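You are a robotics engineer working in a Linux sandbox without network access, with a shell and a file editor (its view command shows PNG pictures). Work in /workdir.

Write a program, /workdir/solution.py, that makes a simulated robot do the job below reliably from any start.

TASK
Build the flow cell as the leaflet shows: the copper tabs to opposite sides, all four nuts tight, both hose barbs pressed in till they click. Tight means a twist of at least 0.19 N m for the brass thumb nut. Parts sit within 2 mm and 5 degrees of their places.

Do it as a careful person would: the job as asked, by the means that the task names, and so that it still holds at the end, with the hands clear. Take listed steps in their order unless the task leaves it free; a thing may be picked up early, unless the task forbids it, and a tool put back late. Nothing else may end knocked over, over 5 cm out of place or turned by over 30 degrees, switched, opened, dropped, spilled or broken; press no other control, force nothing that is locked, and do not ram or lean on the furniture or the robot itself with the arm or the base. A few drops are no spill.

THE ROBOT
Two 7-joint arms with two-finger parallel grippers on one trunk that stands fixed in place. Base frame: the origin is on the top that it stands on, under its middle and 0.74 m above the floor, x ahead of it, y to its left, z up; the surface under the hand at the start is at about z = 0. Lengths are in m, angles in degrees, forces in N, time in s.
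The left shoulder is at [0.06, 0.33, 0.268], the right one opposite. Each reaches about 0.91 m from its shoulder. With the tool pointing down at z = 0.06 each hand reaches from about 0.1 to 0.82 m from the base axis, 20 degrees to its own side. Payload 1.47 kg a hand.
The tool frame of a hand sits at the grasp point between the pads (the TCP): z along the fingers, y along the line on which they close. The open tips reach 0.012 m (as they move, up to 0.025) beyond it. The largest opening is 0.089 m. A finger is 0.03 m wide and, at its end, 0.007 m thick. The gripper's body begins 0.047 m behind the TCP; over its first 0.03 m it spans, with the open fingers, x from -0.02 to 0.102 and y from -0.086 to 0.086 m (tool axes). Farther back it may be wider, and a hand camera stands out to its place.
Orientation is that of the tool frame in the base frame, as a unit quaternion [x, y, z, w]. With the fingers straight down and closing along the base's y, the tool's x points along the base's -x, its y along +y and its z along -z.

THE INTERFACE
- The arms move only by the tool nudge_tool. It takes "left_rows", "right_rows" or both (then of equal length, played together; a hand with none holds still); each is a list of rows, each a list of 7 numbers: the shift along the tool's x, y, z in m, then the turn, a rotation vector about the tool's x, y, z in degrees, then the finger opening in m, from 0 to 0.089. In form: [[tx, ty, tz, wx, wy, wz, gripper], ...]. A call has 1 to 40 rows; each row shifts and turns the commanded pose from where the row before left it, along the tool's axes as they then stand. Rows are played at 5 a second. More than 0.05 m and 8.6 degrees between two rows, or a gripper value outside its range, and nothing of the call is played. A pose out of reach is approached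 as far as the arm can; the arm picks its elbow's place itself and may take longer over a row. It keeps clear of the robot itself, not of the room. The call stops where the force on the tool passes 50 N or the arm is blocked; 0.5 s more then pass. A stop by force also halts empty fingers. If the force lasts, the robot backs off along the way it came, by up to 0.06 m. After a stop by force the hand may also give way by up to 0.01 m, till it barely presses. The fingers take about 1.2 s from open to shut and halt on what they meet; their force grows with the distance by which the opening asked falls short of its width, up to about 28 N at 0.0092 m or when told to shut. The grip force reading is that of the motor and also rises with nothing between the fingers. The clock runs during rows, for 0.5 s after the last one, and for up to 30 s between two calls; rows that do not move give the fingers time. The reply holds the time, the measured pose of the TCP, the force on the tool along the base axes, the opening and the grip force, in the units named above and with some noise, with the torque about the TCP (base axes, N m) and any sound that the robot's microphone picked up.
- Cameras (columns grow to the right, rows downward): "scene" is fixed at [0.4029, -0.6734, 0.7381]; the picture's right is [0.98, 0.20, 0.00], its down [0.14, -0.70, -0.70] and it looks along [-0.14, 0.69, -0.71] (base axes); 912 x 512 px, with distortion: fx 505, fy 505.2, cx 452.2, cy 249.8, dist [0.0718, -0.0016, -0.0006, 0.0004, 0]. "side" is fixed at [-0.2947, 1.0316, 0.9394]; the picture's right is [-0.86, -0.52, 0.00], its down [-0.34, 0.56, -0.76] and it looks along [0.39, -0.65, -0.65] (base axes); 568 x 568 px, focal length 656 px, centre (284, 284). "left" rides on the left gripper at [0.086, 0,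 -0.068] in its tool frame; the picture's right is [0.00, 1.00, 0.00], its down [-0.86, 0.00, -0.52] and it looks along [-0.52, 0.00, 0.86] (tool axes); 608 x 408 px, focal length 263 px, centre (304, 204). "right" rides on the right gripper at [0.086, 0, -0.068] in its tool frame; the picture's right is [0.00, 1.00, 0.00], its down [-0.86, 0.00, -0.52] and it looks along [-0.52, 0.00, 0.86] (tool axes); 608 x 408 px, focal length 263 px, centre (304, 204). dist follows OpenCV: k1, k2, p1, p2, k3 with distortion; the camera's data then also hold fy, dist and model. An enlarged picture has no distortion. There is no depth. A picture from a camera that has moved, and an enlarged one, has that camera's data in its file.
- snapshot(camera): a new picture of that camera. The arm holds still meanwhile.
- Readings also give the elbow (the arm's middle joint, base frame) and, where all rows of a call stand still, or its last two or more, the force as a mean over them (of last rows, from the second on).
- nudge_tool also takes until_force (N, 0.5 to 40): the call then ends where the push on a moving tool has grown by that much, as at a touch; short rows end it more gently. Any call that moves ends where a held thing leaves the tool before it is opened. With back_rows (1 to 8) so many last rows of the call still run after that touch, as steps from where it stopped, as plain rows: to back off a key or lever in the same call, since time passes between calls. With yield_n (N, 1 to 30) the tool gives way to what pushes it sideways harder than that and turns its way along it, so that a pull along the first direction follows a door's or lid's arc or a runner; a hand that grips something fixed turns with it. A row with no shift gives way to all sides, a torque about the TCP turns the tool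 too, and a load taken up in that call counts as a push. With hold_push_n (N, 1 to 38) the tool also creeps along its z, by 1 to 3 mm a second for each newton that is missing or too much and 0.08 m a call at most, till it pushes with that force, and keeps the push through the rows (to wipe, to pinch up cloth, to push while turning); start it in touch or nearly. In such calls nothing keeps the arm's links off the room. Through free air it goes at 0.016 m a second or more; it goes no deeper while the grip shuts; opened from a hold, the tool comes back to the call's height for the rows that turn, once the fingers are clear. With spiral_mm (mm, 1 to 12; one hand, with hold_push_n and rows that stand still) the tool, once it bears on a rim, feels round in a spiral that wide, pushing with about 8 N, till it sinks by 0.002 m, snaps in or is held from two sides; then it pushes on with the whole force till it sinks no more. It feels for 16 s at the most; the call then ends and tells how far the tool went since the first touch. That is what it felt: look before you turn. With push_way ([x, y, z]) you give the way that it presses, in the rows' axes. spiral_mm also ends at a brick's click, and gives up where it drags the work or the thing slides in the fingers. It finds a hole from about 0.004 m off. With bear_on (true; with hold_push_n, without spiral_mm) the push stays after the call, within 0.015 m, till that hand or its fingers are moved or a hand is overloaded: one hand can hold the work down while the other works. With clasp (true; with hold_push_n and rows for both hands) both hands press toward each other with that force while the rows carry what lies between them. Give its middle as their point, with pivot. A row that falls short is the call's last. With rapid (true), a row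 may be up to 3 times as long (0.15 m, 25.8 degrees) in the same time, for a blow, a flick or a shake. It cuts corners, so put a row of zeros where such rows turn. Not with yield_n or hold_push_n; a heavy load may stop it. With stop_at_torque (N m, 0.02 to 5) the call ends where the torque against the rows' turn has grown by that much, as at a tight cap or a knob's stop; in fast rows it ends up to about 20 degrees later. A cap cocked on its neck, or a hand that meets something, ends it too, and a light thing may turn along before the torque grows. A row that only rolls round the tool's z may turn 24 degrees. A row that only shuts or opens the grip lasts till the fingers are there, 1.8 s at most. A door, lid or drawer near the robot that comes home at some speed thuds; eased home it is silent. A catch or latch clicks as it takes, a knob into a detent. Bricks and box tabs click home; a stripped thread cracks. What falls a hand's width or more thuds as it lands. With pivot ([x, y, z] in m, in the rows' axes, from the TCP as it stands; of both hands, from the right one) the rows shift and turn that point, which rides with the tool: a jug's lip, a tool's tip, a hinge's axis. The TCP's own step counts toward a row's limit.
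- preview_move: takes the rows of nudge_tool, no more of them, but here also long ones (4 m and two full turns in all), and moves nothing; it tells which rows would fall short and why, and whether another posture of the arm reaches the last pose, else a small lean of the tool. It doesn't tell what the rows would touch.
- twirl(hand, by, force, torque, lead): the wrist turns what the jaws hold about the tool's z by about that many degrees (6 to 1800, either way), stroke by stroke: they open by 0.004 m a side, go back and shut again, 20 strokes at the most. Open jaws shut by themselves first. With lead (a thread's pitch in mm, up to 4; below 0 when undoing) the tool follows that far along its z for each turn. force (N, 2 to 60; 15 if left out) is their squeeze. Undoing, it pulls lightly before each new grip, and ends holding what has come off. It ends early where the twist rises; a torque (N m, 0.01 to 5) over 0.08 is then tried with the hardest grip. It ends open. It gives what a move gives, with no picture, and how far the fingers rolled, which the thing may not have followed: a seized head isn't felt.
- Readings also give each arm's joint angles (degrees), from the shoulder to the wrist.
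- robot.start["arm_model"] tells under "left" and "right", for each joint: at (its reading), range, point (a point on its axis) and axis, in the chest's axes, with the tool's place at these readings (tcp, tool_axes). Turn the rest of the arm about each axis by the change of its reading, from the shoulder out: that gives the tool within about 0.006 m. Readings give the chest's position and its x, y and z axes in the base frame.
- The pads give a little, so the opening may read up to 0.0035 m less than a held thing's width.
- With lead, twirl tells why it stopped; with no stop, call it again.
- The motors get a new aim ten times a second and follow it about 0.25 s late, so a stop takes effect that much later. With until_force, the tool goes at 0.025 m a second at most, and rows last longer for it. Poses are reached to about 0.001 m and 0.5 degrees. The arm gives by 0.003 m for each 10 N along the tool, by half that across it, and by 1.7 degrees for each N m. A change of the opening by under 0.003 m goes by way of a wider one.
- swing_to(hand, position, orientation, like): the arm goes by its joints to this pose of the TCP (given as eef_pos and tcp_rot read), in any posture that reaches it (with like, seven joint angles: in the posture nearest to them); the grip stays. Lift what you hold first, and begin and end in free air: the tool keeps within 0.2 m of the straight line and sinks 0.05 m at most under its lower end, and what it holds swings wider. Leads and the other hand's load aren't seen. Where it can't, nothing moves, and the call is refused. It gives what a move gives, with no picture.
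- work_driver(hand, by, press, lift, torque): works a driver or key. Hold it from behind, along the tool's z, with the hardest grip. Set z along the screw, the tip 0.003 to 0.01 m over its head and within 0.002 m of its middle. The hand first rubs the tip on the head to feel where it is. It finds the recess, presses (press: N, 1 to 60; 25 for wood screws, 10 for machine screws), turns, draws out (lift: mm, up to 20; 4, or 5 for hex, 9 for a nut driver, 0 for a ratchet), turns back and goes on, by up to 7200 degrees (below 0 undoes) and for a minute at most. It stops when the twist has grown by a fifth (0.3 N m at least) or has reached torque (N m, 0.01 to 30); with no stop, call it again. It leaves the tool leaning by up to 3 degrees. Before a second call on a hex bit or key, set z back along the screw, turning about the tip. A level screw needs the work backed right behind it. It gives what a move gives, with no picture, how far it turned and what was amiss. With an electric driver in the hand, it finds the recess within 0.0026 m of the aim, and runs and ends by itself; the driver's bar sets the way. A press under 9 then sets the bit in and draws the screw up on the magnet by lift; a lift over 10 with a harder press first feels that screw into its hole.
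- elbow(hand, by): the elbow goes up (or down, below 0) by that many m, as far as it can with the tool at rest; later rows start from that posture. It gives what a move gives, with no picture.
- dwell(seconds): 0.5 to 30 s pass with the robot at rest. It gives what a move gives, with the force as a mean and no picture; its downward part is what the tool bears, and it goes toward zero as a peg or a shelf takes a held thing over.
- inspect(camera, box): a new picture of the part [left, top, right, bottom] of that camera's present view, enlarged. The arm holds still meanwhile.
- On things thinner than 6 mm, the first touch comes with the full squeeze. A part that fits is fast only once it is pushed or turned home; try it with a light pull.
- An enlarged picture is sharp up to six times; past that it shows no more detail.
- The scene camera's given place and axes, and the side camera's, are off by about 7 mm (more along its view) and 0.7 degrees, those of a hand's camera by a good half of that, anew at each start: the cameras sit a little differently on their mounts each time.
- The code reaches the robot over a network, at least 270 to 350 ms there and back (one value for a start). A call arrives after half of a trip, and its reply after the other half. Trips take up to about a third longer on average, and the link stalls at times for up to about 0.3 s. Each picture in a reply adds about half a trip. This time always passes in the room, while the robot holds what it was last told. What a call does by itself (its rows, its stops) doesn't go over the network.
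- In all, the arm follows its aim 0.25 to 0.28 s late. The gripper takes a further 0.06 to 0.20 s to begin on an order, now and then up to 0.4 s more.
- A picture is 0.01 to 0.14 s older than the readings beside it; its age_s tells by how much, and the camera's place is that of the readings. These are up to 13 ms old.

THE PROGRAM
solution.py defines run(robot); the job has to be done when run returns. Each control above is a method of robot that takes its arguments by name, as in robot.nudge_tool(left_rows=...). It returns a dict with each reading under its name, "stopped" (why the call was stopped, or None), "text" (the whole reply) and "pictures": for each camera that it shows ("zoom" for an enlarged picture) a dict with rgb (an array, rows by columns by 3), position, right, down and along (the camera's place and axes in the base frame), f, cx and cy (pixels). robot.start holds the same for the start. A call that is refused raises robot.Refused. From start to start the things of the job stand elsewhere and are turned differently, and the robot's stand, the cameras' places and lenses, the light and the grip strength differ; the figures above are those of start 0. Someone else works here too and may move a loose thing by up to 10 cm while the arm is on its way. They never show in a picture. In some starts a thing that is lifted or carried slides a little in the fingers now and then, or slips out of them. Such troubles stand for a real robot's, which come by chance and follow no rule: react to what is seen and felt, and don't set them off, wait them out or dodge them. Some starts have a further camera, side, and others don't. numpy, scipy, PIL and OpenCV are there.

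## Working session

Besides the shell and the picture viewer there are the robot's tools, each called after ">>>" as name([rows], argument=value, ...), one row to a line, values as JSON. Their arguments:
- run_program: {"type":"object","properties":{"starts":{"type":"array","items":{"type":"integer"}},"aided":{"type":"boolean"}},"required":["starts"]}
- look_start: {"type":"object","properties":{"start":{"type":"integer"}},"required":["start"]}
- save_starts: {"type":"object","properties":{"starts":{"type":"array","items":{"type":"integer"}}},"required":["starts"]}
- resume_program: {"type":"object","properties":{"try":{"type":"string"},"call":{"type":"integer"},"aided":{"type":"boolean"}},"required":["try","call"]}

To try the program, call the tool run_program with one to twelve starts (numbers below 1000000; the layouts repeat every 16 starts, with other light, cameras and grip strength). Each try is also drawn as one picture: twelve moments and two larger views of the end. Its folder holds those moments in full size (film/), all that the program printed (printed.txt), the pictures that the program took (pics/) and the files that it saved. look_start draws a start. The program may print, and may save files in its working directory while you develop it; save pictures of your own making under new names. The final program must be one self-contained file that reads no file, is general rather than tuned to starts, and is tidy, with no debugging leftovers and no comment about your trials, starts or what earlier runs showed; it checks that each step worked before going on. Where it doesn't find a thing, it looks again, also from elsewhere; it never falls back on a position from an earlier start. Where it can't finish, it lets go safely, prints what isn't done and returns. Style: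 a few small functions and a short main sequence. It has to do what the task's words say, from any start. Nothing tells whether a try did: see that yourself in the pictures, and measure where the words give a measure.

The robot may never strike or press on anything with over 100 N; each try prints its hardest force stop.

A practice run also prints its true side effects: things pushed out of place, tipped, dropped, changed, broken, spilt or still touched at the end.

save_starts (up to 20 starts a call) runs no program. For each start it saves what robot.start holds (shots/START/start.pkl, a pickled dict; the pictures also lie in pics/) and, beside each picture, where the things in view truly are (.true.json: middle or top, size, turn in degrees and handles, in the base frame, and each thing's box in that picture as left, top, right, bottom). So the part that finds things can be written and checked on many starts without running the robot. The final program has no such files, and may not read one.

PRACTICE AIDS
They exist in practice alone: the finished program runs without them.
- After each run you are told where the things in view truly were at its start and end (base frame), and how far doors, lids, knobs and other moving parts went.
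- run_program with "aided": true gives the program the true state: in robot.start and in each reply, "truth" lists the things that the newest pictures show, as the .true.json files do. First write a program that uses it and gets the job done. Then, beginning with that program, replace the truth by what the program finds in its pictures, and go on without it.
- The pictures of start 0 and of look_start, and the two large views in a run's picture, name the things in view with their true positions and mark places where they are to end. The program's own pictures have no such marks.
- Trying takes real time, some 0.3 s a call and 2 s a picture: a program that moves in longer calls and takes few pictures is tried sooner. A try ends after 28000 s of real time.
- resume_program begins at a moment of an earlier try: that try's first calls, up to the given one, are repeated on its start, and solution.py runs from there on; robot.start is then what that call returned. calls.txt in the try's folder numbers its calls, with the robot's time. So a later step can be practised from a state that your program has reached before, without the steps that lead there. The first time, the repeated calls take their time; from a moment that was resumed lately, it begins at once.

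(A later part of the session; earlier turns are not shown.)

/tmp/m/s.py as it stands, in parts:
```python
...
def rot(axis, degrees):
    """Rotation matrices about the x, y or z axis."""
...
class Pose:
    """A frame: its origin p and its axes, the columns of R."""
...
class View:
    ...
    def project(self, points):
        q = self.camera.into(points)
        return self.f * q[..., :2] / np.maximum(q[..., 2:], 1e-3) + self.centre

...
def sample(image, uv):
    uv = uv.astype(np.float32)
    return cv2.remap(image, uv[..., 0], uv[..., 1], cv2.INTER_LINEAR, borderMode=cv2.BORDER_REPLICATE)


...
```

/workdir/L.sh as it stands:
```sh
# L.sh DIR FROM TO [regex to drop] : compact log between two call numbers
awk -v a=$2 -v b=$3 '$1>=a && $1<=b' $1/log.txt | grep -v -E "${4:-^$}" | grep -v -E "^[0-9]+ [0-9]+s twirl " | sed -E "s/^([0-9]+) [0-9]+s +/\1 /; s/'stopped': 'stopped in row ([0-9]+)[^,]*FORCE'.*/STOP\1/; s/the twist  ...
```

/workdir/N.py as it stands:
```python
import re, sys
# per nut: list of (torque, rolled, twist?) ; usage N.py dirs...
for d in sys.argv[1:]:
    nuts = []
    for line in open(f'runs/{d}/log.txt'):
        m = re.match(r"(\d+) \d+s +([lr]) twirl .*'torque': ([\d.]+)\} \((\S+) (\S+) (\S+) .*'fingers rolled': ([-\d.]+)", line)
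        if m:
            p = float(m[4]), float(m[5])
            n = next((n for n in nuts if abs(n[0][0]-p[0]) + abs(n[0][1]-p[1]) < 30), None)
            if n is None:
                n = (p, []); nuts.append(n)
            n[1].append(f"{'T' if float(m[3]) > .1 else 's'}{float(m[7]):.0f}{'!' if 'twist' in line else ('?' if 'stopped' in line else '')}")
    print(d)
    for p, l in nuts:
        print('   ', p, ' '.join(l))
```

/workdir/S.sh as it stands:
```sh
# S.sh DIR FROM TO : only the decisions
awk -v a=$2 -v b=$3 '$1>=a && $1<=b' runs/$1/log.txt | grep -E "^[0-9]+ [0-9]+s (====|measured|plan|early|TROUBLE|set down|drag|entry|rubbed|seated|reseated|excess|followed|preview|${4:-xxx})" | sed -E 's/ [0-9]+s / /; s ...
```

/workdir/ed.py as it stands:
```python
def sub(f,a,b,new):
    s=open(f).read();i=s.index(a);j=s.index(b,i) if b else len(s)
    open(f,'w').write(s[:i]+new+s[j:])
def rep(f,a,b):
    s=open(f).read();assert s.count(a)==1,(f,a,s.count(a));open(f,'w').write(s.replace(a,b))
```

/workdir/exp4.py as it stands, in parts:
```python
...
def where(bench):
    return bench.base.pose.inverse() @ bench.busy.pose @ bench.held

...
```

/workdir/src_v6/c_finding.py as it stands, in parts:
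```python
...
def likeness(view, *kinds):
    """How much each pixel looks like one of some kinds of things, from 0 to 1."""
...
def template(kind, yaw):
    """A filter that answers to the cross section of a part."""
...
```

```bash
cd /workdir; ls runs/031_start48 | head -30; cat runs/031_start48/printed.txt; tail -8 runs/031_start48/log.txt | cut -c1-250; tail -4 runs/031_start48/clock.txt; tail -3 runs/031_start48/calls.txt; for s in 57 52 55 58 65 66 69 73 76 79 89; do awk -v s=$s 'NR==1{a=$4} END{print s,"end",$1,$3,($4-a)/60, $5}' runs/031_start$s/clock.txt; done; free -m; dmesg 2>/dev/null | tail -5
```

```text
calls.txt
clock.txt
d0064_calib.pkl
d0081_calib.pkl
film
film.png
log.txt
pics
printed.txt
solution.py
66 126s     r nudge 39  (243.2 -721.4 348.8 y-65.1 t0.4) F [ 0.2  0.4 -0.2] w88.9/0 J [-29 -10 -32 106 -6 83 5]  
68 134s     l nudge 37  (254.1 28.8 157.2 y160.3 t5.0) F [-0.4  0.6  0.9] w88.8/0 J [93 -22 -34 149 -21 48 -125]  
71 139s     l nudge 14  (306.1 74.1 144.8 y-119.8 t5.0) F [-0.6  0.4 -0.1] w88.8/0 J [78 -19 -34 149 -8 47 -69]  
74 144s     l nudge 16  (389.9 52.1 167.8 y-20.2 t16.9) F [ 0.9  0.  -0.5] w88.8/0 J [68 11 -32 114 11 74 11]  
77 147s     l nudge 9  (347.6 93.4 146.5 y20.0 t8.6) F [ 0.1  0.9 -0.4] w88.8/0 J [67 -10 -30 140 3 54 55]  
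80 150s     l nudge 9  (390.6 76.6 158.8 y59.9 t5.0) F [-1.1 -0.3  0.8] w88.8/0 J [62 -6 -26 135 3 50 94]  
81 150s calibrated left 5 (309.6 80.1 -0.0 y89.9 t0.0) 0.707 [ 1.3 -0.  -2.2] [-3.2  5.2 -3.8]
81 150s wall 0.735
78 inspect 147.10 1797942228.50 16.68
79 preview_move 147.10 1797942229.42 16.70
80 nudge_tool 147.10 1797942229.81 16.70
81 inspect 150.50 1797942231.13 16.70
79 147.9 s preview_move
80 150.5 s nudge_tool
81 150.8 s inspect
57 end 1438 4324.30 109.696 228.13
52 end 1015 2613.10 65.595 116.25
55 end 1039 2646.30 64.736 115.49
58 end 1144 2924.20 68.2718 145.27
65 end 1416 3465.10 80.4037 258.18
66 end 978 2492.80 56.1785 120.46
69 end 979 2561.90 63.5508 112.93
73 end 1170 2947.50 72.9495 152.36
76 end 1070 2679.30 59.2318 102.64
79 end 1166 2941.20 72.5492 181.86
89 end 1123 2060.10 42.1248 255.08
               total        used        free      shared  buff/cache   available
Mem:            3984         302        3741          13         128        3682
Swap:              0           0           0
```

```bash
cd /workdir && for s in 57 52 55 58 65 66 69 73 76 79; do echo "== $s"; grep GAUGE runs/031_start$s/log.txt | cut -d' ' -f4-; done; python3 N.py $(ls runs | grep ^031)
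```

```text
== 57
-1:-0.02 0:0.05 1:0.07 2:0.07 3:0.16 4:0.08 6:0.13 8:0.08 10:0.13 13:0.11 16:0.10 20:0.08
-1:0.01 0:-0.01 1:0.01 2:0.05 3:0.04 4:-0.02 6:-0.01 8:0.06 10:0.07 13:0.06 16:0.21 20:0.18
-1:-0.02 0:0.00 1:0.07 2:0.00 3:0.04 4:0.00 6:-0.02 8:0.04 10:0.10 13:0.10 16:0.21 20:0.14
-1:-0.01 0:-0.01 1:0.06 2:0.10 3:0.09 4:0.09 6:0.07 8:0.08 10:0.09 13:0.05 16:-0.08 20:0.06
pull False
clicked again True
== 52
-1:0.00 0:0.00 1:0.15 2:0.14 3:0.17 4:0.14 6:0.17 8:0.13 10:0.16 13:0.12 16:0.12 20:0.12
-1:-0.02 0:0.04 1:0.12 2:0.11 3:0.09 4:0.10 6:0.06 8:0.09 10:0.06 13:0.03 16:0.03 20:0.06
-1:-0.03 0:0.02 1:0.12 2:0.11 3:0.11 4:0.16 6:0.08 8:0.00 10:0.05 13:0.07 16:0.16 20:0.16
-1:-0.02 0:-0.01 1:0.14 2:0.09 3:0.07 4:0.12 6:0.08 8:0.08 10:0.07 13:0.03 16:0.08 20:0.08
pull False
clicked again True
== 55
-1:-0.02 0:0.03 1:0.13 2:0.12 3:0.09 4:0.09 6:0.11 8:0.06 10:0.07 13:0.04 16:0.04 20:0.13
-1:-0.01 0:-0.01 1:0.11 2:0.09 3:0.06 4:0.05 6:0.08 8:0.09 10:0.09 13:0.11 16:0.12 20:0.15
-1:0.01 0:0.01 1:0.14 2:0.15 3:0.13 4:0.09 6:0.12 8:0.10 10:0.10 13:0.03 16:-0.05 20:0.08
-1:0.03 0:-0.01 1:0.11 2:0.09 3:0.08 4:0.09 6:0.14 8:0.09 10:0.08 13:0.09 16:0.07 20:-0.04
pull False
clicked again True
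== 58
-1:-0.05 0:-0.02 1:0.09 2:0.09 3:0.08 4:0.16 6:0.16 8:0.13 10:0.19 13:0.13 16:0.10 20:0.13
-1:0.00 0:-0.03 1:0.05 2:0.02 3:0.07 4:0.05 6:-0.02 8:0.01 10:0.08 13:0.05 16:0.11 20:0.11
-1:0.01 0:-0.01 1:0.10 2:0.11 3:0.11 4:0.10 6:0.08 8:0.12 10:0.12 13:0.07 16:0.06 20:0.09
-1:0.00 0:-0.02 1:0.09 2:0.09 3:0.11 4:0.08 6:0.06 8:0.10 10:0.08 13:0.08 16:0.01 20:-0.04
pull False
clicked again True
== 65
-1:0.00 0:-0.06 1:-0.03 2:0.02 3:0.06 4:0.06 6:0.09 8:0.07 10:0.10 13:0.13 16:0.11 20:0.12
-1:-0.01 0:0.01 1:0.08 2:0.11 3:0.06 4:0.03 6:0.03 8:-0.01 10:0.09 13:0.14 16:0.30
-1:0.02 0:-0.02 1:0.07 2:0.07 3:0.06 4:0.07 6:0.03 8:-0.01 10:0.07 13:0.18 16:0.32
-1:-0.03 0:0.01 1:0.10 2:0.12 3:0.11 4:0.13 6:0.10 8:0.09 10:0.10 13:0.09 16:0.02 20:0.02
pull False
clicked again True
== 66
-1:-0.02 0:-0.01 1:0.10 2:0.11 3:0.15 4:0.13 6:0.11 8:0.14 10:0.13 13:0.10 16:0.05 20:0.06
-1:-0.01 0:-0.01 1:0.06 2:0.11 3:0.10 4:0.10 6:0.11 8:0.12 10:0.10 13:0.18 16:0.12 20:0.22
-1:-0.03 0:0.00 1:0.14 2:0.21 3:0.22 4:0.15 6:0.17 8:0.13 10:0.15 13:0.09 16:0.09 20:0.07
-1:-0.02 0:0.01 1:0.11 2:0.11 3:0.13 4:0.23 6:0.14 8:0.23 10:0.21 13:0.19 16:0.16 20:0.12
pull True
clicked again False
== 69
-1:0.01 0:0.03 1:0.10 2:0.10 3:0.16 4:0.10 6:0.12 8:0.10 10:0.10 13:0.10 16:0.09 20:0.14
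-1:0.02 0:0.00 1:0.01 2:-0.05 3:-0.02 4:0.04 6:0.11 8:0.21 10:0.24
-1:0.00 0:-0.03 1:0.11 2:0.10 3:0.09 4:0.08 6:0.06 8:0.05 10:-0.06 13:0.07 16:0.12 20:0.14
-1:0.03 0:0.01 1:0.07 2:0.09 3:0.12 4:0.08 6:0.04 8:0.08 10:0.05 13:0.01 16:0.02 20:0.10
pull False
clicked again True
== 73
-1:-0.03 0:0.00 1:0.12 2:0.07 3:0.13 4:0.06 6:0.00 8:-0.05 10:0.04 13:0.11 16:0.09 20:0.15
-1:0.00 0:0.02 1:0.27
-1:0.01 0:0.00 1:0.11 2:0.12 3:0.10 4:0.12 6:0.11 8:0.09 10:0.08 13:0.13 16:-0.05 20:0.12
-1:0.04 0:0.01 1:0.12 2:0.11 3:0.13 4:0.11 6:0.02 8:0.10 10:0.09 13:0.11 16:-0.07 20:0.11
pull False
clicked again True
== 76
-1:0.01 0:-0.03 1:0.14 2:0.12 3:0.13 4:0.13 6:0.12 8:0.09 10:0.03 13:-0.03 16:0.05 20:0.20
-1:0.01 0:-0.06 1:0.12 2:0.13 3:0.10 4:0.14 6:0.14 8:0.11 10:0.14 13:0.14 16:0.14 20:0.09
-1:-0.02 0:0.02 1:0.08 2:0.03 3:0.03 4:0.02 6:-0.05 8:0.04 10:0.15 13:0.15 16:0.24
-1:0.02 0:0.01 1:0.14 2:0.13 3:0.11 4:0.12 6:0.12 8:0.09 10:0.07 13:0.02 16:0.03 20:0.08
pull False
clicked again True
== 79
-1:0.00 0:0.15 1:0.14 2:0.10 3:0.13 4:0.17 6:0.10 8:0.11 10:0.14 13:0.13 16:0.09 20:0.10
-1:-0.02 0:-0.02 1:0.05 2:0.10 3:0.13 4:0.09 6:0.04 8:0.13 10:0.08 13:0.07 16:0.11 20:0.13
-1:-0.01 0:0.01 1:0.11 2:0.06 3:0.12 4:0.15 6:0.18 8:0.13 10:0.12 13:0.20 16:0.11 20:0.11
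-1:0.01 0:0.02 1:0.07 2:0.05 3:0.02 4:0.06 6:0.04 8:0.01 10:0.04 13:0.05 16:0.15 20:0.13
pull False
clicked again False
031_start48
031_start52
    (226.4, 131.4) s1100 s900 s149! T143! T17!
    (292.9, 28.1) s1140 s878! T242! T37!
    (292.0, 131.3) s1200 s900 s47! T87? T1! T11!
    (226.4, 27.5) s1180 s900 s28! T282! T11!
031_start55
    (276.6, 32.1) s960 s900 s275! T53! T52!
    (342.5, -72.4) s1000 s930 s124! T130! T27!
    (342.9, 31.9) s980 s900 s284! T114! T17!
    (276.5, -72.3) s1030 s940 s109! T313! T16!
031_start57
    (226.1, 380.2) s940 s890 s327! T100! T57! T354 T360 T40!
    (296.4, 279.3) s1210 s850! T360 T360 T11! T360 T243! T360 T360 T184!
    (292.7, 382.7) s1040 s890 s208! T129? T360 T2! T360 T360 T11! T360 T360 T182!
    (230.4, 276.8) s1040 s900 s134! T205! T360 T231! T360 T360 T360 T79!
031_start58
    (277.3, 231.2) s1070 s880 s224! T33! T33!
    (343.3, 127.5) s1060 s900 s149! T65! T37!
    (343.2, 231.0) s1120 s900 s110! T88! T11!
    (277.3, 127.0) s1200 s900 s2! T243! T41!
031_start65
    (277.3, 332.5) s960 s900 s327! T103! T27!
    (342.9, 227.2) s1210 s810! T313! T10!
    (342.7, 332.3) s1010 s900 s226! T152! T10!
    (277.1, 228.5) s1070 s880 s110! T106! T17!
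031_start66
    (276.8, 331.7) s950 s910 s285! T17!
    (342.9, 227.9) s1030 s900 s134! T41!
    (343.2, 331.4) s1010 s900 s208! T42!
    (277.0, 228.0) s930 s900 s311! T42!
031_start69
    (277.3, 232.2) s920 s910 s363! T56! T33!
    (343.8, 128.4) s1120 s900 s148! T67! T42!
    (342.8, 232.2) s1150 s900 s144! T112! T10!
    (277.6, 128.5) s1200 s900 s85! T27! T37!
031_start73
    (226.7, 381.7) s690 s900 s610! T73! T33!
    (293.2, 278.1) s930 s900 s223! T156! T1!
    (292.5, 382.3) s1000 s900 s233! T168! T8!
    (226.5, 277.5) s970 s900 s233! T100! T41!
031_start76
    (276.4, 31.8) s970 s900 s260! T41! T17!
    (343.0, -72.1) s990 s910 s151! T133! T21!
    (342.5, 32.1) s1160 s900 s110! T284! T11!
    (276.4, -71.9) s970 s940 s183! T37! T17!
031_start79
    (277.0, 532.3) s1210 s900 s52! T47! T251! T22!
    (342.5, 427.8) s1080 s900 s110! T37! T31! T27!
    (343.4, 531.9) s1210 s900 s47! T340! T75! T22!
    (276.6, 427.8) s990 s900 s208! T59! T17! T31!
031_start89
```

```bash
cd /workdir && for s in 57 52 55 58 66 69 76; do n=$(grep -m1 "twist at the wrist" runs/031_start$s/log.txt | cut -d' ' -f1); awk -v s=$s -v n=$n 'NR==1{a=$4} $1==n+1{print s,"first snug call",n,$3,($4-a)/60}' runs/031_start$s/clock.txt; done; for s in 51 59; do n=$(grep -m1 "twist at the wrist" runs/030_start$s/log.txt | cut -d' ' -f1); awk -v s=$s -v n=$n 'NR==1{a=$4} $1==n+1{print s,"first snug call",n,$3,($4-a)/60}' runs/030_start$s/clock.txt; done; n=$(grep -m1 "job done" runs/031_start52/log.txt | cut -d' ' -f1); W=150 sh L.sh runs/031_start52 $n $((n+26)) | sed -E 's/J \[[-0-9 ]* ([-0-9]+)\]/j7=\1/'; n=$(grep -m1 "nut it slipped" runs/031_start89/log.txt | cut -d' ' -f1); sh S.sh 031_start89 $((n-25)) $((n+130)) listed
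```

```text
57 first snug call 895 1764.80 38.0543
52 first snug call 756 1561.10 35.2658
55 first snug call 780 1580.30 34.0173
58 first snug call 767 1638.10 34.8998
66 first snug call 733 1517.50 34.101
69 first snug call 723 1511.80 32.3603
76 first snug call 801 1608.70 34.0338
51 first snug call 702 1476.40 42.8922
59 first snug call 657 1388.30 38.5415
919 mark (259.5 79.1 62.9 y90.1 t0.0) 0.881
919 cell barb (-18.0 0.0 80.4 y-140.0 t0.0) 0.767 world (259.5 61.1 80.4 y-49.9 t0.0) moved 0.064
919 excess -0.053
919 ==== job done; measuring
921 r nudge 10 (226.6 132.4 144.8 y120.0 t0.5) F [-0.1 -0.4 0.1] w36.0/0 j7=-40 
922 mark (259.7 78.6 62.6 y90.0 t0.0) 0.783
922 cell nut (52.4 33.2 82.4 y-0.0 t0.0) 0.964 world (226.5 131.0 82.4 y90.0 t0.0) moved 0.112
923 r nudge 8 {uf4} (226.3 132.7 119.6 y120.0 t0.3) F [ 0.1 -0.7 -0.8] w36.0/0 j7=-37 
924 r nudge 6 {uf4} (226.0 130.6 114.2 y120.0 t0.3) F [-0.6 -0.4 0.1] w36.0/0 j7=-37 
925 r nudge 6 (226.1 130.7 114.3 y120.0 t0.3) F [0.1 1. 0.6] w36.0/0 j7=-37 
926 r nudge 6 (226.5 130.9 114.4 y120.0 t0.3) F [2.1 1.8 0. ] w25.7/26 j7=-37 
927 r nudge 6 (226.4 131.0 114.4 y119.3 t0.1) F [3. 2.4 0.9] w25.7/26 j7=-36 
928 r nudge 6 (226.2 131.1 114.4 y118.2 t0.3) F [1.3 0.2 3.2] w25.7/26 j7=-35 
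929 r nudge 6 (226.2 131.1 114.4 y117.3 t0.3) F [0.1 0.8 0.4] w25.7/26 j7=-34 
930 r nudge 6 (226.3 131.1 114.4 y116.1 t0.1) F [ 1.1 2.7 -0.1] w25.7/26 j7=-34 
931 r nudge 6 (226.4 130.7 114.4 y114.1 t0.3) F [ 0.2 2.3 -0.2] w25.7/26 j7=-32 
932 r nudge 6 (226.5 130.5 114.4 y112.0 t0.1) F [0.2 2.6 1.2] w26.0/25 j7=-30 
933 r nudge 6 (226.8 130.2 114.2 y110.4 t0.1) F [-0.3 2.4 2.4] w26.0/26 j7=-28 
934 r nudge 6 (226.9 129.8 114.1 y107.0 t0.0) F [-0.1 -0.9 0.5] w26.0/26 j7=-25 
935 r nudge 6 (226.8 129.4 114.5 y103.9 t0.1) F [-2. -1.2 -0.4] w26.0/26 j7=-22 
936 r nudge 6 (226.6 129.8 114.5 y100.1 t0.2) F [-2.3 -1.3 0.9] w26.0/26 j7=-19 
936 GAUGE -1:0.00 0:0.00 1:0.15 2:0.14 3:0.17 4:0.14 6:0.17 8:0.13 10:0.16 13:0.12 16:0.12 20:0.12
937 r nudge 2 (226.9 130.9 114.1 y99.6 t0.2) F [-0.1 0.1 -0.3] w35.6/0 
938 r nudge 3 (227.5 130.6 124.1 y99.6 t0.2) F [-0.5 -0.1 0.2] w35.6/0 
939 r nudge 2 (228.3 133.3 165.8 y99.6 t0.2) F [-0.6 0.5 0.4] w35.6/0 
941 r nudge 10 (293.5 24.0 143.9 y150.0 t0.3) F [ 0.5 -0.5 0.6] w35.6/0 j7=-96 
942 mark (259.6 79.4 63.3 y89.9 t0.0) 0.932
942 cell nut (-52.0 -33.6 81.4 y0.0 t0.0) 0.782 world (293.0 27.3 81.4 y89.9 t0.0) moved 1.256
943 r nudge 8 {uf4} (290.4 26.7 119.5 y150.0 t0.3) F [ 0.1 -0.1 -0.1] w35.6/0 j7=-92 
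944 r nudge 6 {uf4} (291.8 27.7 114.1 y150.0 t0.3) F [1.3 0.1 0. ] w35.6/0 j7=-92 
945 r nudge 6 (291.8 27.7 114.2 y150.0 t0.3) F [0.3 0.3 0.3] w35.6/0 j7=-92 
788 rubbed (-52 33 88 y-140 t0)
790 seated (-52 33 75 y-140 t0) False
794 excess 0.194
794 ==== nut (520 15 0 y0 t0)
802 measured [[(518 14 -0 y19 t0) 0.892 nut]]
802 excess inf
802 plan left 1.500 (1 -2 35 y-60 t15) 0.026 True (521 12 34 y-40 t15)
808 early -0.460
813 TROUBLE it slipped out of the fingers
818 ==== nut (434 117 35 y6 t0)
826 measured [[(331 -3 11 y87 t0) 0.819 nut]]
826 excess inf
826 plan left 1.500 (-2 -2 35 y-135 t15) 0.026 True (333 -5 46 y-47 t15)
832 early -1.384
842 entry (52 33 89 y-39 t0)
843 seated (52 33 89 y-39 t0) False
847 excess -0.751
847 ==== nut (330 -2 13 y0 t0)
858 measured [[(275 -99 0 y174 t0) 0.946 nut]]
858 excess inf
858 plan right 0.000 (0 0 32 y-150 t0) 0.026 True (275 -99 33 y24 t0)
864 early -0.199
874 entry (-51 -33 90 y179 t0)
875 seated (-52 -33 89 y179 t0) False
879 excess -0.773
879 ==== nut (375 275 0 y0 t0)
889 measured [[(374 275 -0 y106 t0) 0.920 nut]]
889 excess inf
889 plan left 1.500 (3 0 35 y15 t15) 0.026 True (372 278 35 y121 t15)
895 early -0.317
905 entry (52 -34 94 y79 t0)
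906 rubbed (52 -32 89 y80 t0)
907 seated (52 -33 88 y80 t0) False
911 excess -1.613
911 ==== nut (275 -100 0 y0 t0)
921 measured [[(275 -99 17 y69 t2) 0.000 nut]]
925 measured [[(410 -193 125 y50 t71) 0.239 nut]]
929 measured [[(318 36 126 y2 t83) 0.565 nut]]
929 excess inf
929 plan right 4.434 (-22 0 12 y0 t74) 0.026 False (303 35 147 y-177 t22)
935 early -1.237
937 TROUBLE the fingers missed it
937 ==== nut (318 36 126 y2 t83)
```

View /workdir/runs/031_start89/film.png

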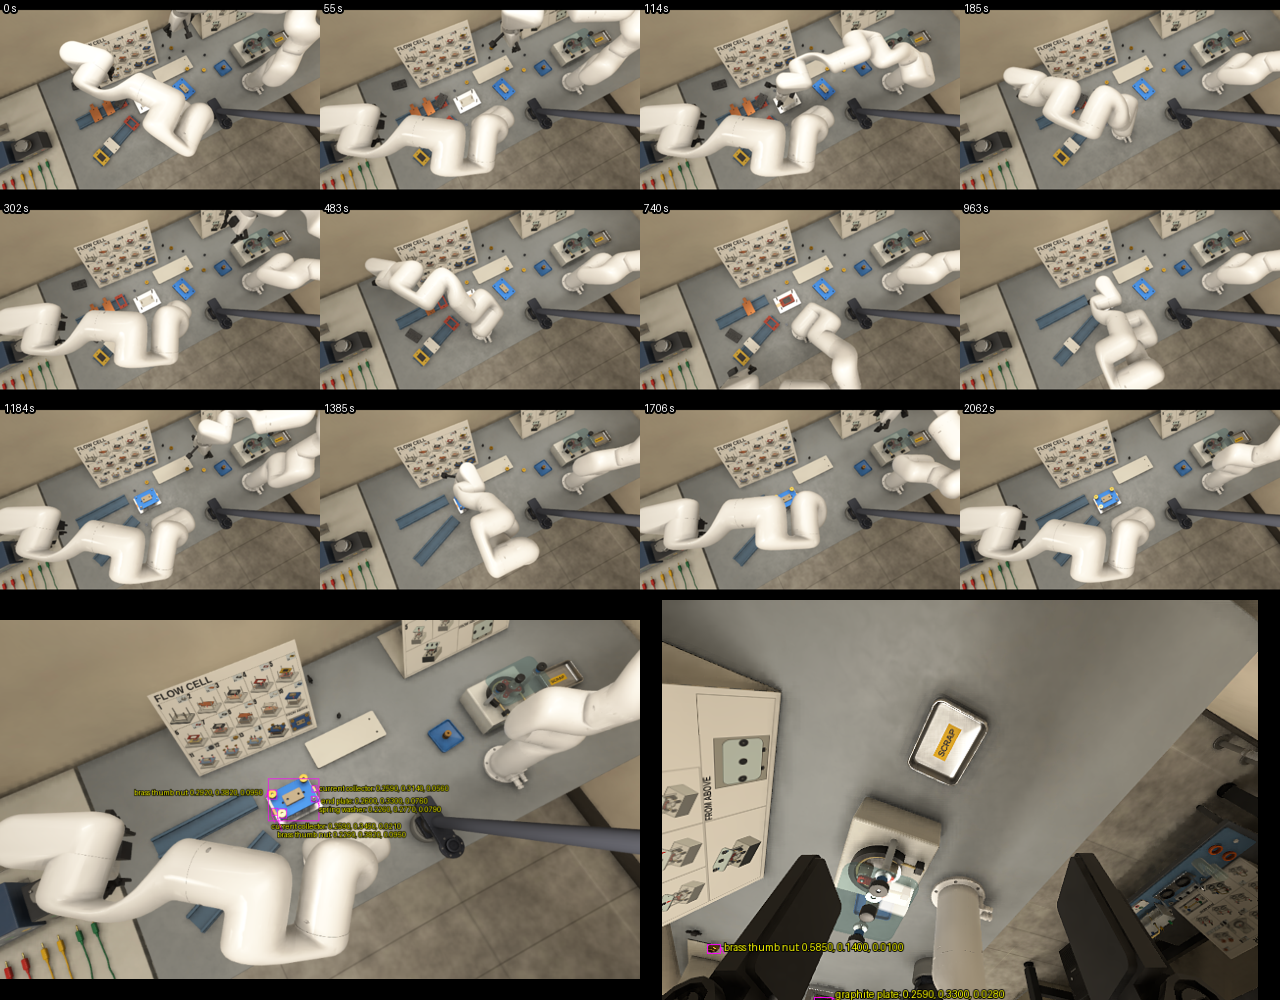

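```bash
cd /workdir && cat src/c_finding.py
```

```text
# ---------------------------------------------------------------- finding things by colour

CELL = .0025
DARK, WHITE = ((-.1, .06), (-.12, .04), (-3, -.7)), ((0, .08), (-.02, .08), (.35, 2))
COLOURS = {'collector': ((.35, .62), (.38, .6), (-.8, 1)), 'gasket': ((.7, 1.1), (.05, .3), (-.5, 1)),
           'membrane': ((.1, .33), (.75, 1.4), (-.3, 1)), 'nut': ((.1, .33), (.75, 1.4), (-.7, 1)),
           'end plate': ((-.8, -.5), (-.65, -.45), (-.7, 1)), 'graphite': DARK, 'washer': DARK, 'barb': DARK,
           'insulator': WHITE, 'base': WHITE,
           'rack': ((-.45, -.2), (-.36, -.15), (-1, .3)), 'bench': ((0, 0), (0, 0), (-.25, .15))}
SECTIONS = {'base': .018, 'graphite': .01, 'end plate': .01, 'washer': .005, 'nut': .008, 'barb': .015}
WINDOWS = {'gasket': (.025, .017), 'membrane': (.023, .015), 'end plate': (.03, .017)}


def likeness(view, *kinds):
    """How much each pixel looks like one of some kinds of things, from 0 to 1."""
    likes = []
    for kind in kinds:
        low, high = np.float32(COLOURS[kind]).T
        slack = np.float32([.05, .05, .2] if kind == 'bench' else [.1, .15, .25])
        likes.append(np.exp(-np.sum((np.maximum(np.maximum(low - view.tones, view.tones - high), 0) / slack) ** 2, -1)))
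    return np.max(likes, 0)


def overlay(views, points, *kinds):
    """The likeness of a grid of points, as all views together have it."""
    trust = np.array([view.trust(points) for view in views])
    likes = [sample(likeness(view, *kinds), view.project(points)) for view in views]
    return np.float32(np.sum(trust * likes, 0) / (trust.sum(0) + .01))


@lru_cache(None)
def template(kind, yaw):
    """A filter that answers to the cross section of a part."""
    steps, height = CELL * np.arange(-36, 37), SECTIONS.get(kind, .002)
    points = np.stack(np.meshgrid(steps, steps, [height], indexing='ij'), -1)[:, :, 0] @ rot('z', yaw)
    gap = distance(SOLIDS[kind][(SOLIDS[kind][:, 5] < height) & (height < SOLIDS[kind][:, 6])], points)
    window = np.all(np.abs(points[..., :2]) < WINDOWS.get(kind, 0), -1)
    solid, ring = (gap < 0) & ~window, (gap > .005) & (gap < .013) | window
    return np.float32(solid / solid.sum() - 1.5 * ring / ring.sum())


def spot(kind, views, grid, heights=(0, .013)):
    """The places of a kind of thing on a part of the bench, the likeliest first, each with its score."""
    tried, scores, found = [], [], []
    for height in heights:
        likes, factor = overlay(views, grid + (height + SECTIONS.get(kind, .002)) * Z, kind), 1
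        if COLOURS[kind] is DARK and kind in ROUND:
            stem = cv2.dilate(overlay(views, grid + (height + .03) * Z, kind), np.ones((3, 3)))
            factor = .5 + stem if kind == 'barb' else 1 - stem * (len(views) > 1)
        for yaw in range(0, 1 if kind in ROUND else 360 if kind == 'collector' else 180, 6):
            tried.append(Pose(height * Z, rot('z', yaw)))
            scores.append(cv2.filter2D(likes, -1, template(kind, yaw), borderType=cv2.BORDER_CONSTANT) * factor)
    best, which = np.max(scores, 0), np.argmax(scores, 0)
    if kind in (*ROUND, 'base') and max(heights) < .02:
        best *= 1 - np.minimum(4 * cv2.blur(overlay(views, grid, 'rack', 'end plate'), (25, 25) if kind in ROUND else (51, 51)), .7)
    while best.max() > .12 and len(found) < 40:
        at = np.unravel_index(best.argmax(), best.shape)
        found.append((best[at], tried[which[at]] + grid[at]))
        best[np.linalg.norm(grid - grid[at], axis=2) < (.02 if kind in ROUND else .05)] = 0
    return found


@lru_cache(None)
def skin(kind):
    """The coloured surface of a shape as small patches: their places from its middle, and their normals times their areas."""
    solids = SOLIDS[kind]
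    points = np.random.default_rng(0).uniform(corners(solids).min(0), corners(solids).max(0), (90000, 3))
    points = points[(np.abs(distance(solids, points) + .0003) < .0003) & np.any(np.abs(points[:, :2]) > WINDOWS.get(kind, 0), 1)]
    normals = unit(np.stack([distance(solids, points + 1e-5 * axis) - distance(solids, points) for axis in (X, Y, Z)], 1))
    patches = np.unique(np.c_[points / (.002 + solids[0, 2] / 6), normals].round(), axis=0, return_inverse=True)[1].ravel()
    members = patches == np.flatnonzero(np.bincount(patches) > len(points) / 1000)[:, None]
    return members @ points / members.sum(1, keepdims=True) - middle(kind), members @ normals / len(points)


def evidence(view, kind, known):
    """How much each pixel speaks for a stray part; big patches and known things of its colour don't."""
    like, same = likeness(view, kind), np.zeros(view.rgb.shape[:2], np.uint8)
    for thing in sorted(known, key=lambda thing: thing.pose.p[2]):
        for prism in SOLIDS[thing.kind][:2]:
            paint(same, view.project(thing.pose.out(corners(prism[None]))), COLOURS[thing.kind][:2] == COLOURS[kind][:2])
    size = 1000 * SOLIDS[kind][0, 2]
    speaks = 1.8 * like - .8 - cv2.blur(like, (int(4 * size) + 20,) * 2)
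    speaks = np.where(cv2.dilate(same, np.ones((5, 5))), np.minimum(speaks, 0), speaks) * view.unmasked
    return np.pad(cv2.GaussianBlur(speaks, (0, 0), .5 + size / 20)[1:-1, 1:-1], 1)


def hunt(kind, views, known, near):
    """The likeliest poses of a part that may lie, lean or stand anyhow, found by its colour."""
    maps, (points, normals), chance = [evidence(view, kind, known) for view in views], skin(kind), np.random.default_rng(0)

    def score(p, R):
        world = p[:, None] + points @ R.transpose(0, 2, 1)
        total = 50 * np.minimum(world[..., 2].min(1), 0) - .3 * np.linalg.norm((p - near)[:, :2], axis=1)
        for view, image in zip(views, maps):
            ray = view.camera.p - p
            areas = np.maximum((unit(ray)[:, None] @ R)[:, 0] @ normals.T, 0) * .06 / np.sum(ray ** 2, 1, keepdims=True)
            total += np.sum(areas * sample(image, view.project(world)), 1)
        return total

    grid = np.concatenate([level(near[:2], (.17, .17), .005) + z * Z for z in np.arange(.002, .11, .005)])
    seeds = grid.reshape(-1, 3)[np.argsort(-sum(sample(image, view.project(grid)) for image, view in zip(maps, views)).ravel())[:600]]
    p, R, size = np.repeat(seeds, 8, 0), Rotation.random(8 * len(seeds), 0).as_matrix(), SOLIDS[kind][0, 2]
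    best = np.argsort(-score(p, R))
    for count, spread in zip(np.geomspace(400, 20, 60).astype(int), np.geomspace(.5, .04, 60)):
        twists = chance.normal(size=(12 * count, 6)) * chance.uniform(size=(12 * count, 1)) * spread
        twists[::12] = 0
        p, R = np.repeat(p[best[:count]], 12, 0) + size * twists[:, :3] / 2, np.repeat(R[best[:count]], 12, 0) @ turned(twists[:, 3:])
        scores = score(p, R)
        best = scores.reshape(-1, 12).argmax(1) + np.arange(0, len(p), 12)
        best = best[np.argsort(-scores[best])]
    found = []
    for i in best:
        pose = Pose(p[i] - R[i] @ middle(kind), R[i])
        if all(distance(SOLIDS[kind], other.into(pose.out(cloud(kind)))).max() > size / 5 for _, other in found):
            found.append((scores[i], pose))
    return found


def sunk(kind, pose, covers):
    """If a small part would reach into the bench top or into a big thing."""
    core = pose.out(.55 * middle(kind) + .45 * cloud(kind))
    gaps = [distance(prisms[:2], frame.into(core)).min() for frame, prisms in covers if prisms[0, 2] > .02]
    return kind in ROUND and (pose.out(cloud(kind))[:, 2].min() < -.0025 or min(gaps, default=0) < -.001)


def polish(kind, pose, views, covers, tries, give=FREE):
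    """Fits a shape's edges, beginning again near the best pose so far till nearly all of them are met."""
    def refine(start):
        end, share = fit(kind, start, views, give, covers=covers)
        return end, share * (.4 if sunk(kind, end, covers) else 1)

    best, chance, size = refine(pose), np.random.default_rng(0), np.abs(cloud(kind)).max()
    spread = np.minimum(give, (.002 if kind in ROUND else .006) * np.repeat((1, 1 / size), 3))
    for attempt in range(tries):
        if best[1] > (.7 if kind in ('barb', 'base') else .8):
            break
        pose = best[0].nudged(chance.normal(size=6) * chance.integers(2, size=6) * spread) if attempt else pose
        best = max(best, refine(fit(kind, pose, views, give, (.004, .003, .003, .002), covers=covers)[0]), key=share_of)
    return best


def share_of(fitted):
    return fitted[1]


def estimate(kind, rough, wide, close, covers, askew=False):
    """Fits a part's pose, first to its colour, then to its edges; a round one that may be askew is tried all ways."""
    maps, found = [likeness(view, kind) for view in wide], [polish(kind, rough, close, covers, 1)]
    leans = [rot('y', 180)] + [rot('z', yaw) @ rot('y', tilt) for tilt in (40, 90, 140) for yaw in range(0, 360, 60)]
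    for lean in [np.eye(3)] + leans * (askew and kind in ROUND):
        if max(found, key=share_of)[1] < .7 + .1 * askew:
            pose = rough @ Pose(middle(kind) - lean @ middle(kind), lean)
            if len(found) == 1:
                give = FREE if askew or kind not in ROUND else FREE * [1, 1, 1, .01, .01, .01]
                pose = fit(kind, pose, wide, give, COARSE, maps, covers)[0]
            found.append(polish(kind, fit(kind, pose, close, give, (.003, .003, .002), covers=covers)[0], close, covers, 1))
    pose, share = polish(kind, max(found, key=share_of)[0], close, covers, 40)
    if kind == 'nut':
        flipped = polish(kind, pose @ Pose(.017 * Z, rot('x', 180)), close, covers, 4)
        pose, share = flipped if flipped[1] > share - .05 * pose.R[2, 2] else (pose, share)
    return righted(kind, pose), share


def righted(kind, pose):
    """Of the poses in which a shape looks the same, the one with its top up and, if it is round, its y axis level."""
    if pose.R[2, 2] < 0 and kind not in ('nut', 'barb', 'end plate'):
        pose = pose @ Pose(2 * middle(kind), rot('x', 180))
    if kind in ROUND:
        x, y, z = pose.R[:, 2]
        pose = Pose(pose.p, rot('z', np.degrees(np.arctan2(y, x))) @ rot('y', np.degrees(np.arctan2(np.hypot(x, y), z))))
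    return pose if kind == 'end plate' else levelled(pose)


def base_likeness(pose, views):
    """How well the base's edges are met near a pose in the three views that show that place best."""
    shares = []
    for view in sorted(views, key=lambda view: view.trust(pose.p[None, None])[0, 0])[-3:]:
        rough = fit('base', pose, [view], FLAT, COARSE, [likeness(view, 'base')])[0]
        shares.append(polish('base', rough, [view], (), 4, FLAT)[1])
    return np.mean(shares)


def bulky(views, grid):
    """How high the big things round the work may stand: they rise steeply, and those at the back have upright sides."""
    floor = cv2.blur(overlay(views, grid, 'bench', 'rack', 'end plate', 'gasket', 'collector', 'membrane'), (3, 3)) > .45
    labels = cv2.connectedComponents(np.uint8(floor), connectivity=4)[1]
    covered = np.uint8(labels != np.bincount(labels[floor]).argmax())
    depth = CELL * cv2.distanceTransform(covered, cv2.DIST_L2, 5)
    near = CELL * cv2.distanceTransform(np.uint8(depth < .064), cv2.DIST_L2, 5) < .09
    broad = cv2.dilate(cv2.erode(covered, np.ones((61, 61))), np.ones((61, 67))) * (grid[..., 0] > .4)
    return np.minimum(2.4 * np.maximum(depth * near, CELL * np.cumsum(np.maximum.accumulate(broad), 0)), .28)


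def clutter(views, kind, pose):
    """Low things round a part on the bench top: where no view shows that top."""
    grid = level(pose.p[:2], (.08, .08), CELL) + .005 * Z
    clear = np.max([sample(likeness(view, 'bench'), view.project(grid)) * (view.trust(grid) > .1) for view in views], 0)
    points = grid[(clear < .45) & (pose.out(cloud(kind))[:, 2].min() < .007)] + .005 * Z
    return points[distance(SOLIDS[kind], pose.into(points)) > .007]
```

```bash
cd /workdir && sh S.sh 031_start89 937 1040 listed | cut -c1-170; ls runs/031_start89 | grep -E "^k" | tail -4; cat smoke.py; sed -n '/^class View/,/^def /p' src/b_vision.py
```

```text
937 TROUBLE the fingers missed it
937 ==== nut (318 36 126 y2 t83)
947 measured [[(317 36 125 y2 t84) 0.000 nut]]
951 measured [[(168 -81 127 y138 t34) 0.266 nut]]
955 measured [[(382 226 13 y89 t44) 0.165 nut]]
955 TROUBLE it is not where it seemed to be
1005 listed barb (457 62 0 y0 t0) 1.180
1005 listed barb (455 42 13 y0 t0) 0.309
1005 listed nut (575 122 13 y0 t0) 0.237
1005 ==== nut (575 122 13 y0 t0)
1013 measured [[(585 141 16 y60 t2) 0.911 nut]]
1013 excess inf
1013 TROUBLE no hand gets at it where it lies
1013 ==== nut (585 141 16 y60 t2)
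1023 measured [[(585 140 15 y-173 t1) 0.837 nut]]
1023 excess inf
1023 TROUBLE no hand gets at it where it lies
1023 ==== nut (585 140 15 y-173 t1)
1031 measured [[(585 141 15 y23 t2) 0.888 nut]]
1031 excess inf
1031 TROUBLE no hand gets at it where it lies
1031 ==== nut (585 141 15 y23 t2)
1039 measured [[(585 141 15 y13 t2) 0.855 nut]]
1039 excess inf
1039 TROUBLE no hand gets at it where it lies
1039 ==== nut (585 141 15 y13 t2)
k179_1111_nut.jpg
k180_1111_nut.jpg
k181_1119_nut.jpg
k182_1119_nut.jpg
import sys,re;sys.path.insert(0,'/workdir')
from mock import Mock
s=open('/workdir/solution.py').read()
s=re.sub(r'(share|seen) (>|<|<=) \.\d+',r'\1 \2 -1',s)
for a,b in [('share < (.3','share < -(.3'),('apart(pose, thing.pose) > .003','0'),
 ('def in_place(bench, thing, seat):','def in_place(bench, thing, seat):\n    excess(bench,thing,seat);return apart(bench.base.pose@seat,thing.pose)<.03'),
 ('lens=hand.lens','lens=None'),("(locate if kind == 'end plate' else sight_cell)",'sight_cell'),
 ('for attempt in range(tries)','for attempt in range(min(tries,1))'),('    start, share = pose, 0\n','    start, share = pose, 0\n    return pose, .9-.18*(kind=="barb")-.3*(pose.R[2,2]<0)\n')]:
    s=s.replace(a,b)
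open('s.py','w').write(s)
exec(compile(s,'s.py','exec'));run(Mock(int(sys.argv[1])))
class View:
    """A picture of a hand's camera, with the finger frames that may hide things in it."""

    def __init__(self, picture, lens, fingers=()):
        axes = Rotation.from_matrix(np.c_[picture['right'], picture['down'], picture['along']]).as_matrix()
        self.told, self.lens, self.fingers = Pose(picture['position'], axes), lens, fingers
        self.f, self.centre = picture['f'], np.array([picture['cx'], picture['cy']]) - .5
        self.rgb = picture['rgb']

    @property
    def camera(self):
        return self.told @ self.lens.error

    def project(self, points):
        q = self.camera.into(points)
        return self.f * q[..., :2] / np.maximum(q[..., 2:], 1e-3) + self.centre

    def inside(self, uv, margin=2):
        return np.all((uv > margin) & (uv < np.array(self.rgb.shape[1::-1]) - 1 - margin), -1)

    @cached_property
    def shades(self):
        return cv2.GaussianBlur(np.log(self.rgb.astype(np.float32) + 25), (0, 0), .7)

    @cached_property
    def colours(self):
        """Red over green, green over blue and brightness, as logarithms."""
        light = np.log(cv2.GaussianBlur(self.rgb.astype(np.float32), (0, 0), .5) + 8)
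        return np.dstack([-np.diff(light), light.max(2)])

    @cached_property
    def tones(self):
        """The colours against that of the bench top."""
        seen = self.bench_samples()
        seen = seen[np.argsort(np.linalg.norm(seen[:, :2] - self.lens.tint, axis=1))[:len(seen) // 3]]
        return self.colours - np.float32([*self.lens.tint, np.median(seen[:, 2])])

    @cached_property
    def unmasked(self):
        """Where the picture shows something other than the gripper."""
        mask = np.ones(self.rgb.shape[:2], np.float32)
        mask[int(.92 * len(mask)):] = 0
        for frame, prisms in self.fingers:
            for prism in prisms:
                paint(mask, self.project(frame.out(corners(prism[None] + mm((0, 0, 3, 3, 0, -3, 3))))), 0)
        return mask

    def trust(self, points):
        """How well a grid of points shows: near, in the open, and neither in the glare nor at a graze."""
        uv, ray = self.project(points), self.camera.p - points
        reach = np.linalg.norm(ray, axis=-1)
        slant = np.interp(np.degrees(np.arccos(ray[..., 2] / reach)), (24, 41, 55, 62), (.03, 1, 1, 0))
        return self.inside(uv) * sample(self.unmasked, uv) * slant / reach

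    def bench_samples(self):
        points = level((.3, self.camera.p[1]), (.25, .5), .005)
        return sample(self.colours, self.project(points))[self.trust(points) > .5]


def level(middle, half, step):
```

```bash
cd /workdir && cat > e2.py <<'EOF'
from ed import rep
f = 'src/c_finding.py'
rep(f, '''    trust = np.array([view.trust(points) for view in views])
    likes = [sample(likeness(view, *kinds), view.project(points)) for view in views]
    return np.float32(np.sum(trust * likes, 0) / (trust.sum(0) + .01))
''', '''    total, weight = 0, .01
    for view in views:
        trust = view.trust(points)
        total, weight = total + trust * sample(likeness(view, *kinds), view.project(points)), weight + trust
    return np.float32(total / weight)
''')
rep(f, "    tried, scores, found = [], [], []\n", "    tried, found, best, which = [], [], -np.inf, 0\n")
rep(f, '''            tried.append(Pose(height * Z, rot('z', yaw)))
            scores.append(cv2.filter2D(likes, -1, template(kind, yaw), borderType=cv2.BORDER_CONSTANT) * factor)
    best, which = np.max(scores, 0), np.argmax(scores, 0)
''', '''            score = cv2.filter2D(likes, -1, template(kind, yaw), borderType=cv2.BORDER_CONSTANT) * factor
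            best, which = np.maximum(best, score), np.where(score > best, len(tried), which)
            tried.append(Pose(height * Z, rot('z', yaw)))
''')
EOF
python3 e2.py; cat dev.py; ls runs/031_start89/pics | tail -100 | head -12; ls runs/031_start89/pics | wc -l; grep calibrated runs/031_start89/log.txt; awk '$1>=955 && $1<=1013' runs/031_start89/calls.txt | grep -c -E "snapshot|inspect";  awk '$1<955' runs/031_start89/calls.txt | grep -c -E "snapshot|inspect"
```

```text
import glob,json,os
for _f in sorted(glob.glob('/workdir/src/[a-f]_*.py')): exec(compile(open(_f).read(),_f,'exec'))
from ortho import load
from mont import mont
np.set_printoptions(precision=2,suppress=True,linewidth=200)
def draw(view,things,covers=(),scale=1,crop=None):
    im=cv2.resize(view.rgb,None,fx=scale,fy=scale,interpolation=cv2.INTER_CUBIC)
    for kind,pose in things:
        e=visible_edges(kind,pose,view,covers)
        for u,v in (view.project(pose.out(e[0]))+.5)*scale: im[int(v),int(u)]=(0,255,0)
    if crop: h,w=im.shape[:2]; im=im[h//2-crop:h//2+crop,w//2-crop:w//2+crop]
    return im
def show(p): return '%s yaw %.2f tilt %.2f'%(p.p*1000,p.yaw,p.tilt)
import pickle
def views_of(s):
    d=glob.glob(f'/workdir/runs/02[01]_start{s}/survey.pkl')[0];lens={'left':Lens(),'right':Lens()};out=[]
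    for name,yaw,y,rgb,p,R,f,c,hp,hR,w in pickle.load(open(d,'rb')):
        v=View(dict(right=R[:,0],down=R[:,1],along=R[:,2],position=p,f=f,cx=c[0]+.5,cy=c[1]+.5,rgb=rgb),lens[name],[(Pose(hp,hR),fingers(w))])
        v.name,v.yaw,v.y=name,yaw,y;out.append(v)
    return out
def tinted(s):
    vs=views_of(s)
    for name in('left','right'):
        own=[v for v in vs if v.name==name]
        own[0].lens.tint=np.median(np.concatenate([v.bench_samples() for v in own]),0)[:2]
    return vs
K={'curre':'collector','graph':'graphite','gaske':'gasket','membr':'membrane','insul':'insulator','end p':'end plate','sprin':'washer','brass':'nut'}
def _rich(x):
    if isinstance(x,tuple) and x[0]=='P': return Pose(x[1],x[2])
    if isinstance(x,tuple) and x[0]=='V':
        _,png,told,err,tint,f,c,fing=x;told=_rich(told);l=Lens();l.error=_rich(err);l.tint=tint;R=told.R
        return View(dict(right=R[:,0],down=R[:,1],along=R[:,2],position=told.p,f=f,cx=c[0]+.5,cy=c[1]+.5,rgb=cv2.imdecode(png,-1)),l,_rich(fing))
    if isinstance(x,list): return [_rich(y) for y in x]
    return x
def undump(f): return {k:_rich(v) for k,v in pickle.load(open(f,'rb')).items()}
def note(*a): pass
def sketch(*a): pass
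def dump(*a,**k): pass
import re
_st=pickle.load(open('/workdir/shots/0/start.pkl','rb'))
_c=_st['pictures']['left'];MOUNT=Pose(_st['left_eef_pos'],Rotation.from_quat(_st['left_tcp_rot']).as_matrix()).inverse()@View(_c,Lens()).told
def survey_of(d,k=0):
    """views of the k-th survey in a run"""
    walls=sorted({int(l.split()[0]) for l in open(d+'/log.txt') if ' wall ' in l})
    calls={int(l.split()[0]):l.split()[-1] for l in open(d+'/calls.txt') if l.split()[0].isdigit()}
    pics=[f for f in sorted(glob.glob(d+'/pics/*.png'),key=lambda f:int(os.path.basename(f).split('_')[0])) if '/000_' not in f]
    shots=[n for n in sorted(calls) if calls[n] in('snapshot','inspect')]
    assert len(shots)==len(pics),(len(shots),len(pics))
    end=walls[k];mine=[(n,f) for n,f in zip(shots,pics) if n<=end][-14:]
    while any('zoom' in f for n,f in mine): mine=mine[1:]
    lens={'left':Lens(),'right':Lens()};out=[]
    for n,f in mine:
        name='left' if 'left' in f else 'right';v=View(load(f),lens[name]);v.name=name;v.n=n
        v.fingers=[(v.told@MOUNT.inverse(),fingers(OPEN))];out.append(v)
    for name in lens:
        lens[name].tint=np.median(np.concatenate([v.bench_samples() for v in out if v.name==name]),0)[:2]
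    return out
def flat(views,grid):
    a=b=0
    for v in views: w=v.trust(grid)[...,None]**3;a=a+w*sample(v.rgb,v.project(grid));b=b+w
    return (a/(b+1e-9)).astype('u1')[::-1,::-1]
798_zoom.json
798_zoom.png
801_zoom.json
801_zoom.png
818_left.json
818_left.png
821_left.json
821_left.png
824_left.json
824_left.png
825_zoom.json
825_zoom.png
644
63 112s calibrated right 5 (259.6 330.6 -0.0 y90.0 t0.0) 0.716 [ 4.4  1.8 12.1] [0.3 0.5 5.4]
82 149s calibrated left 5 (259.7 330.6 -0.0 y90.0 t0.0) 0.777 [-1.   1.7  0.6] [ 0.2 -2.1  2.6]
18
248
```

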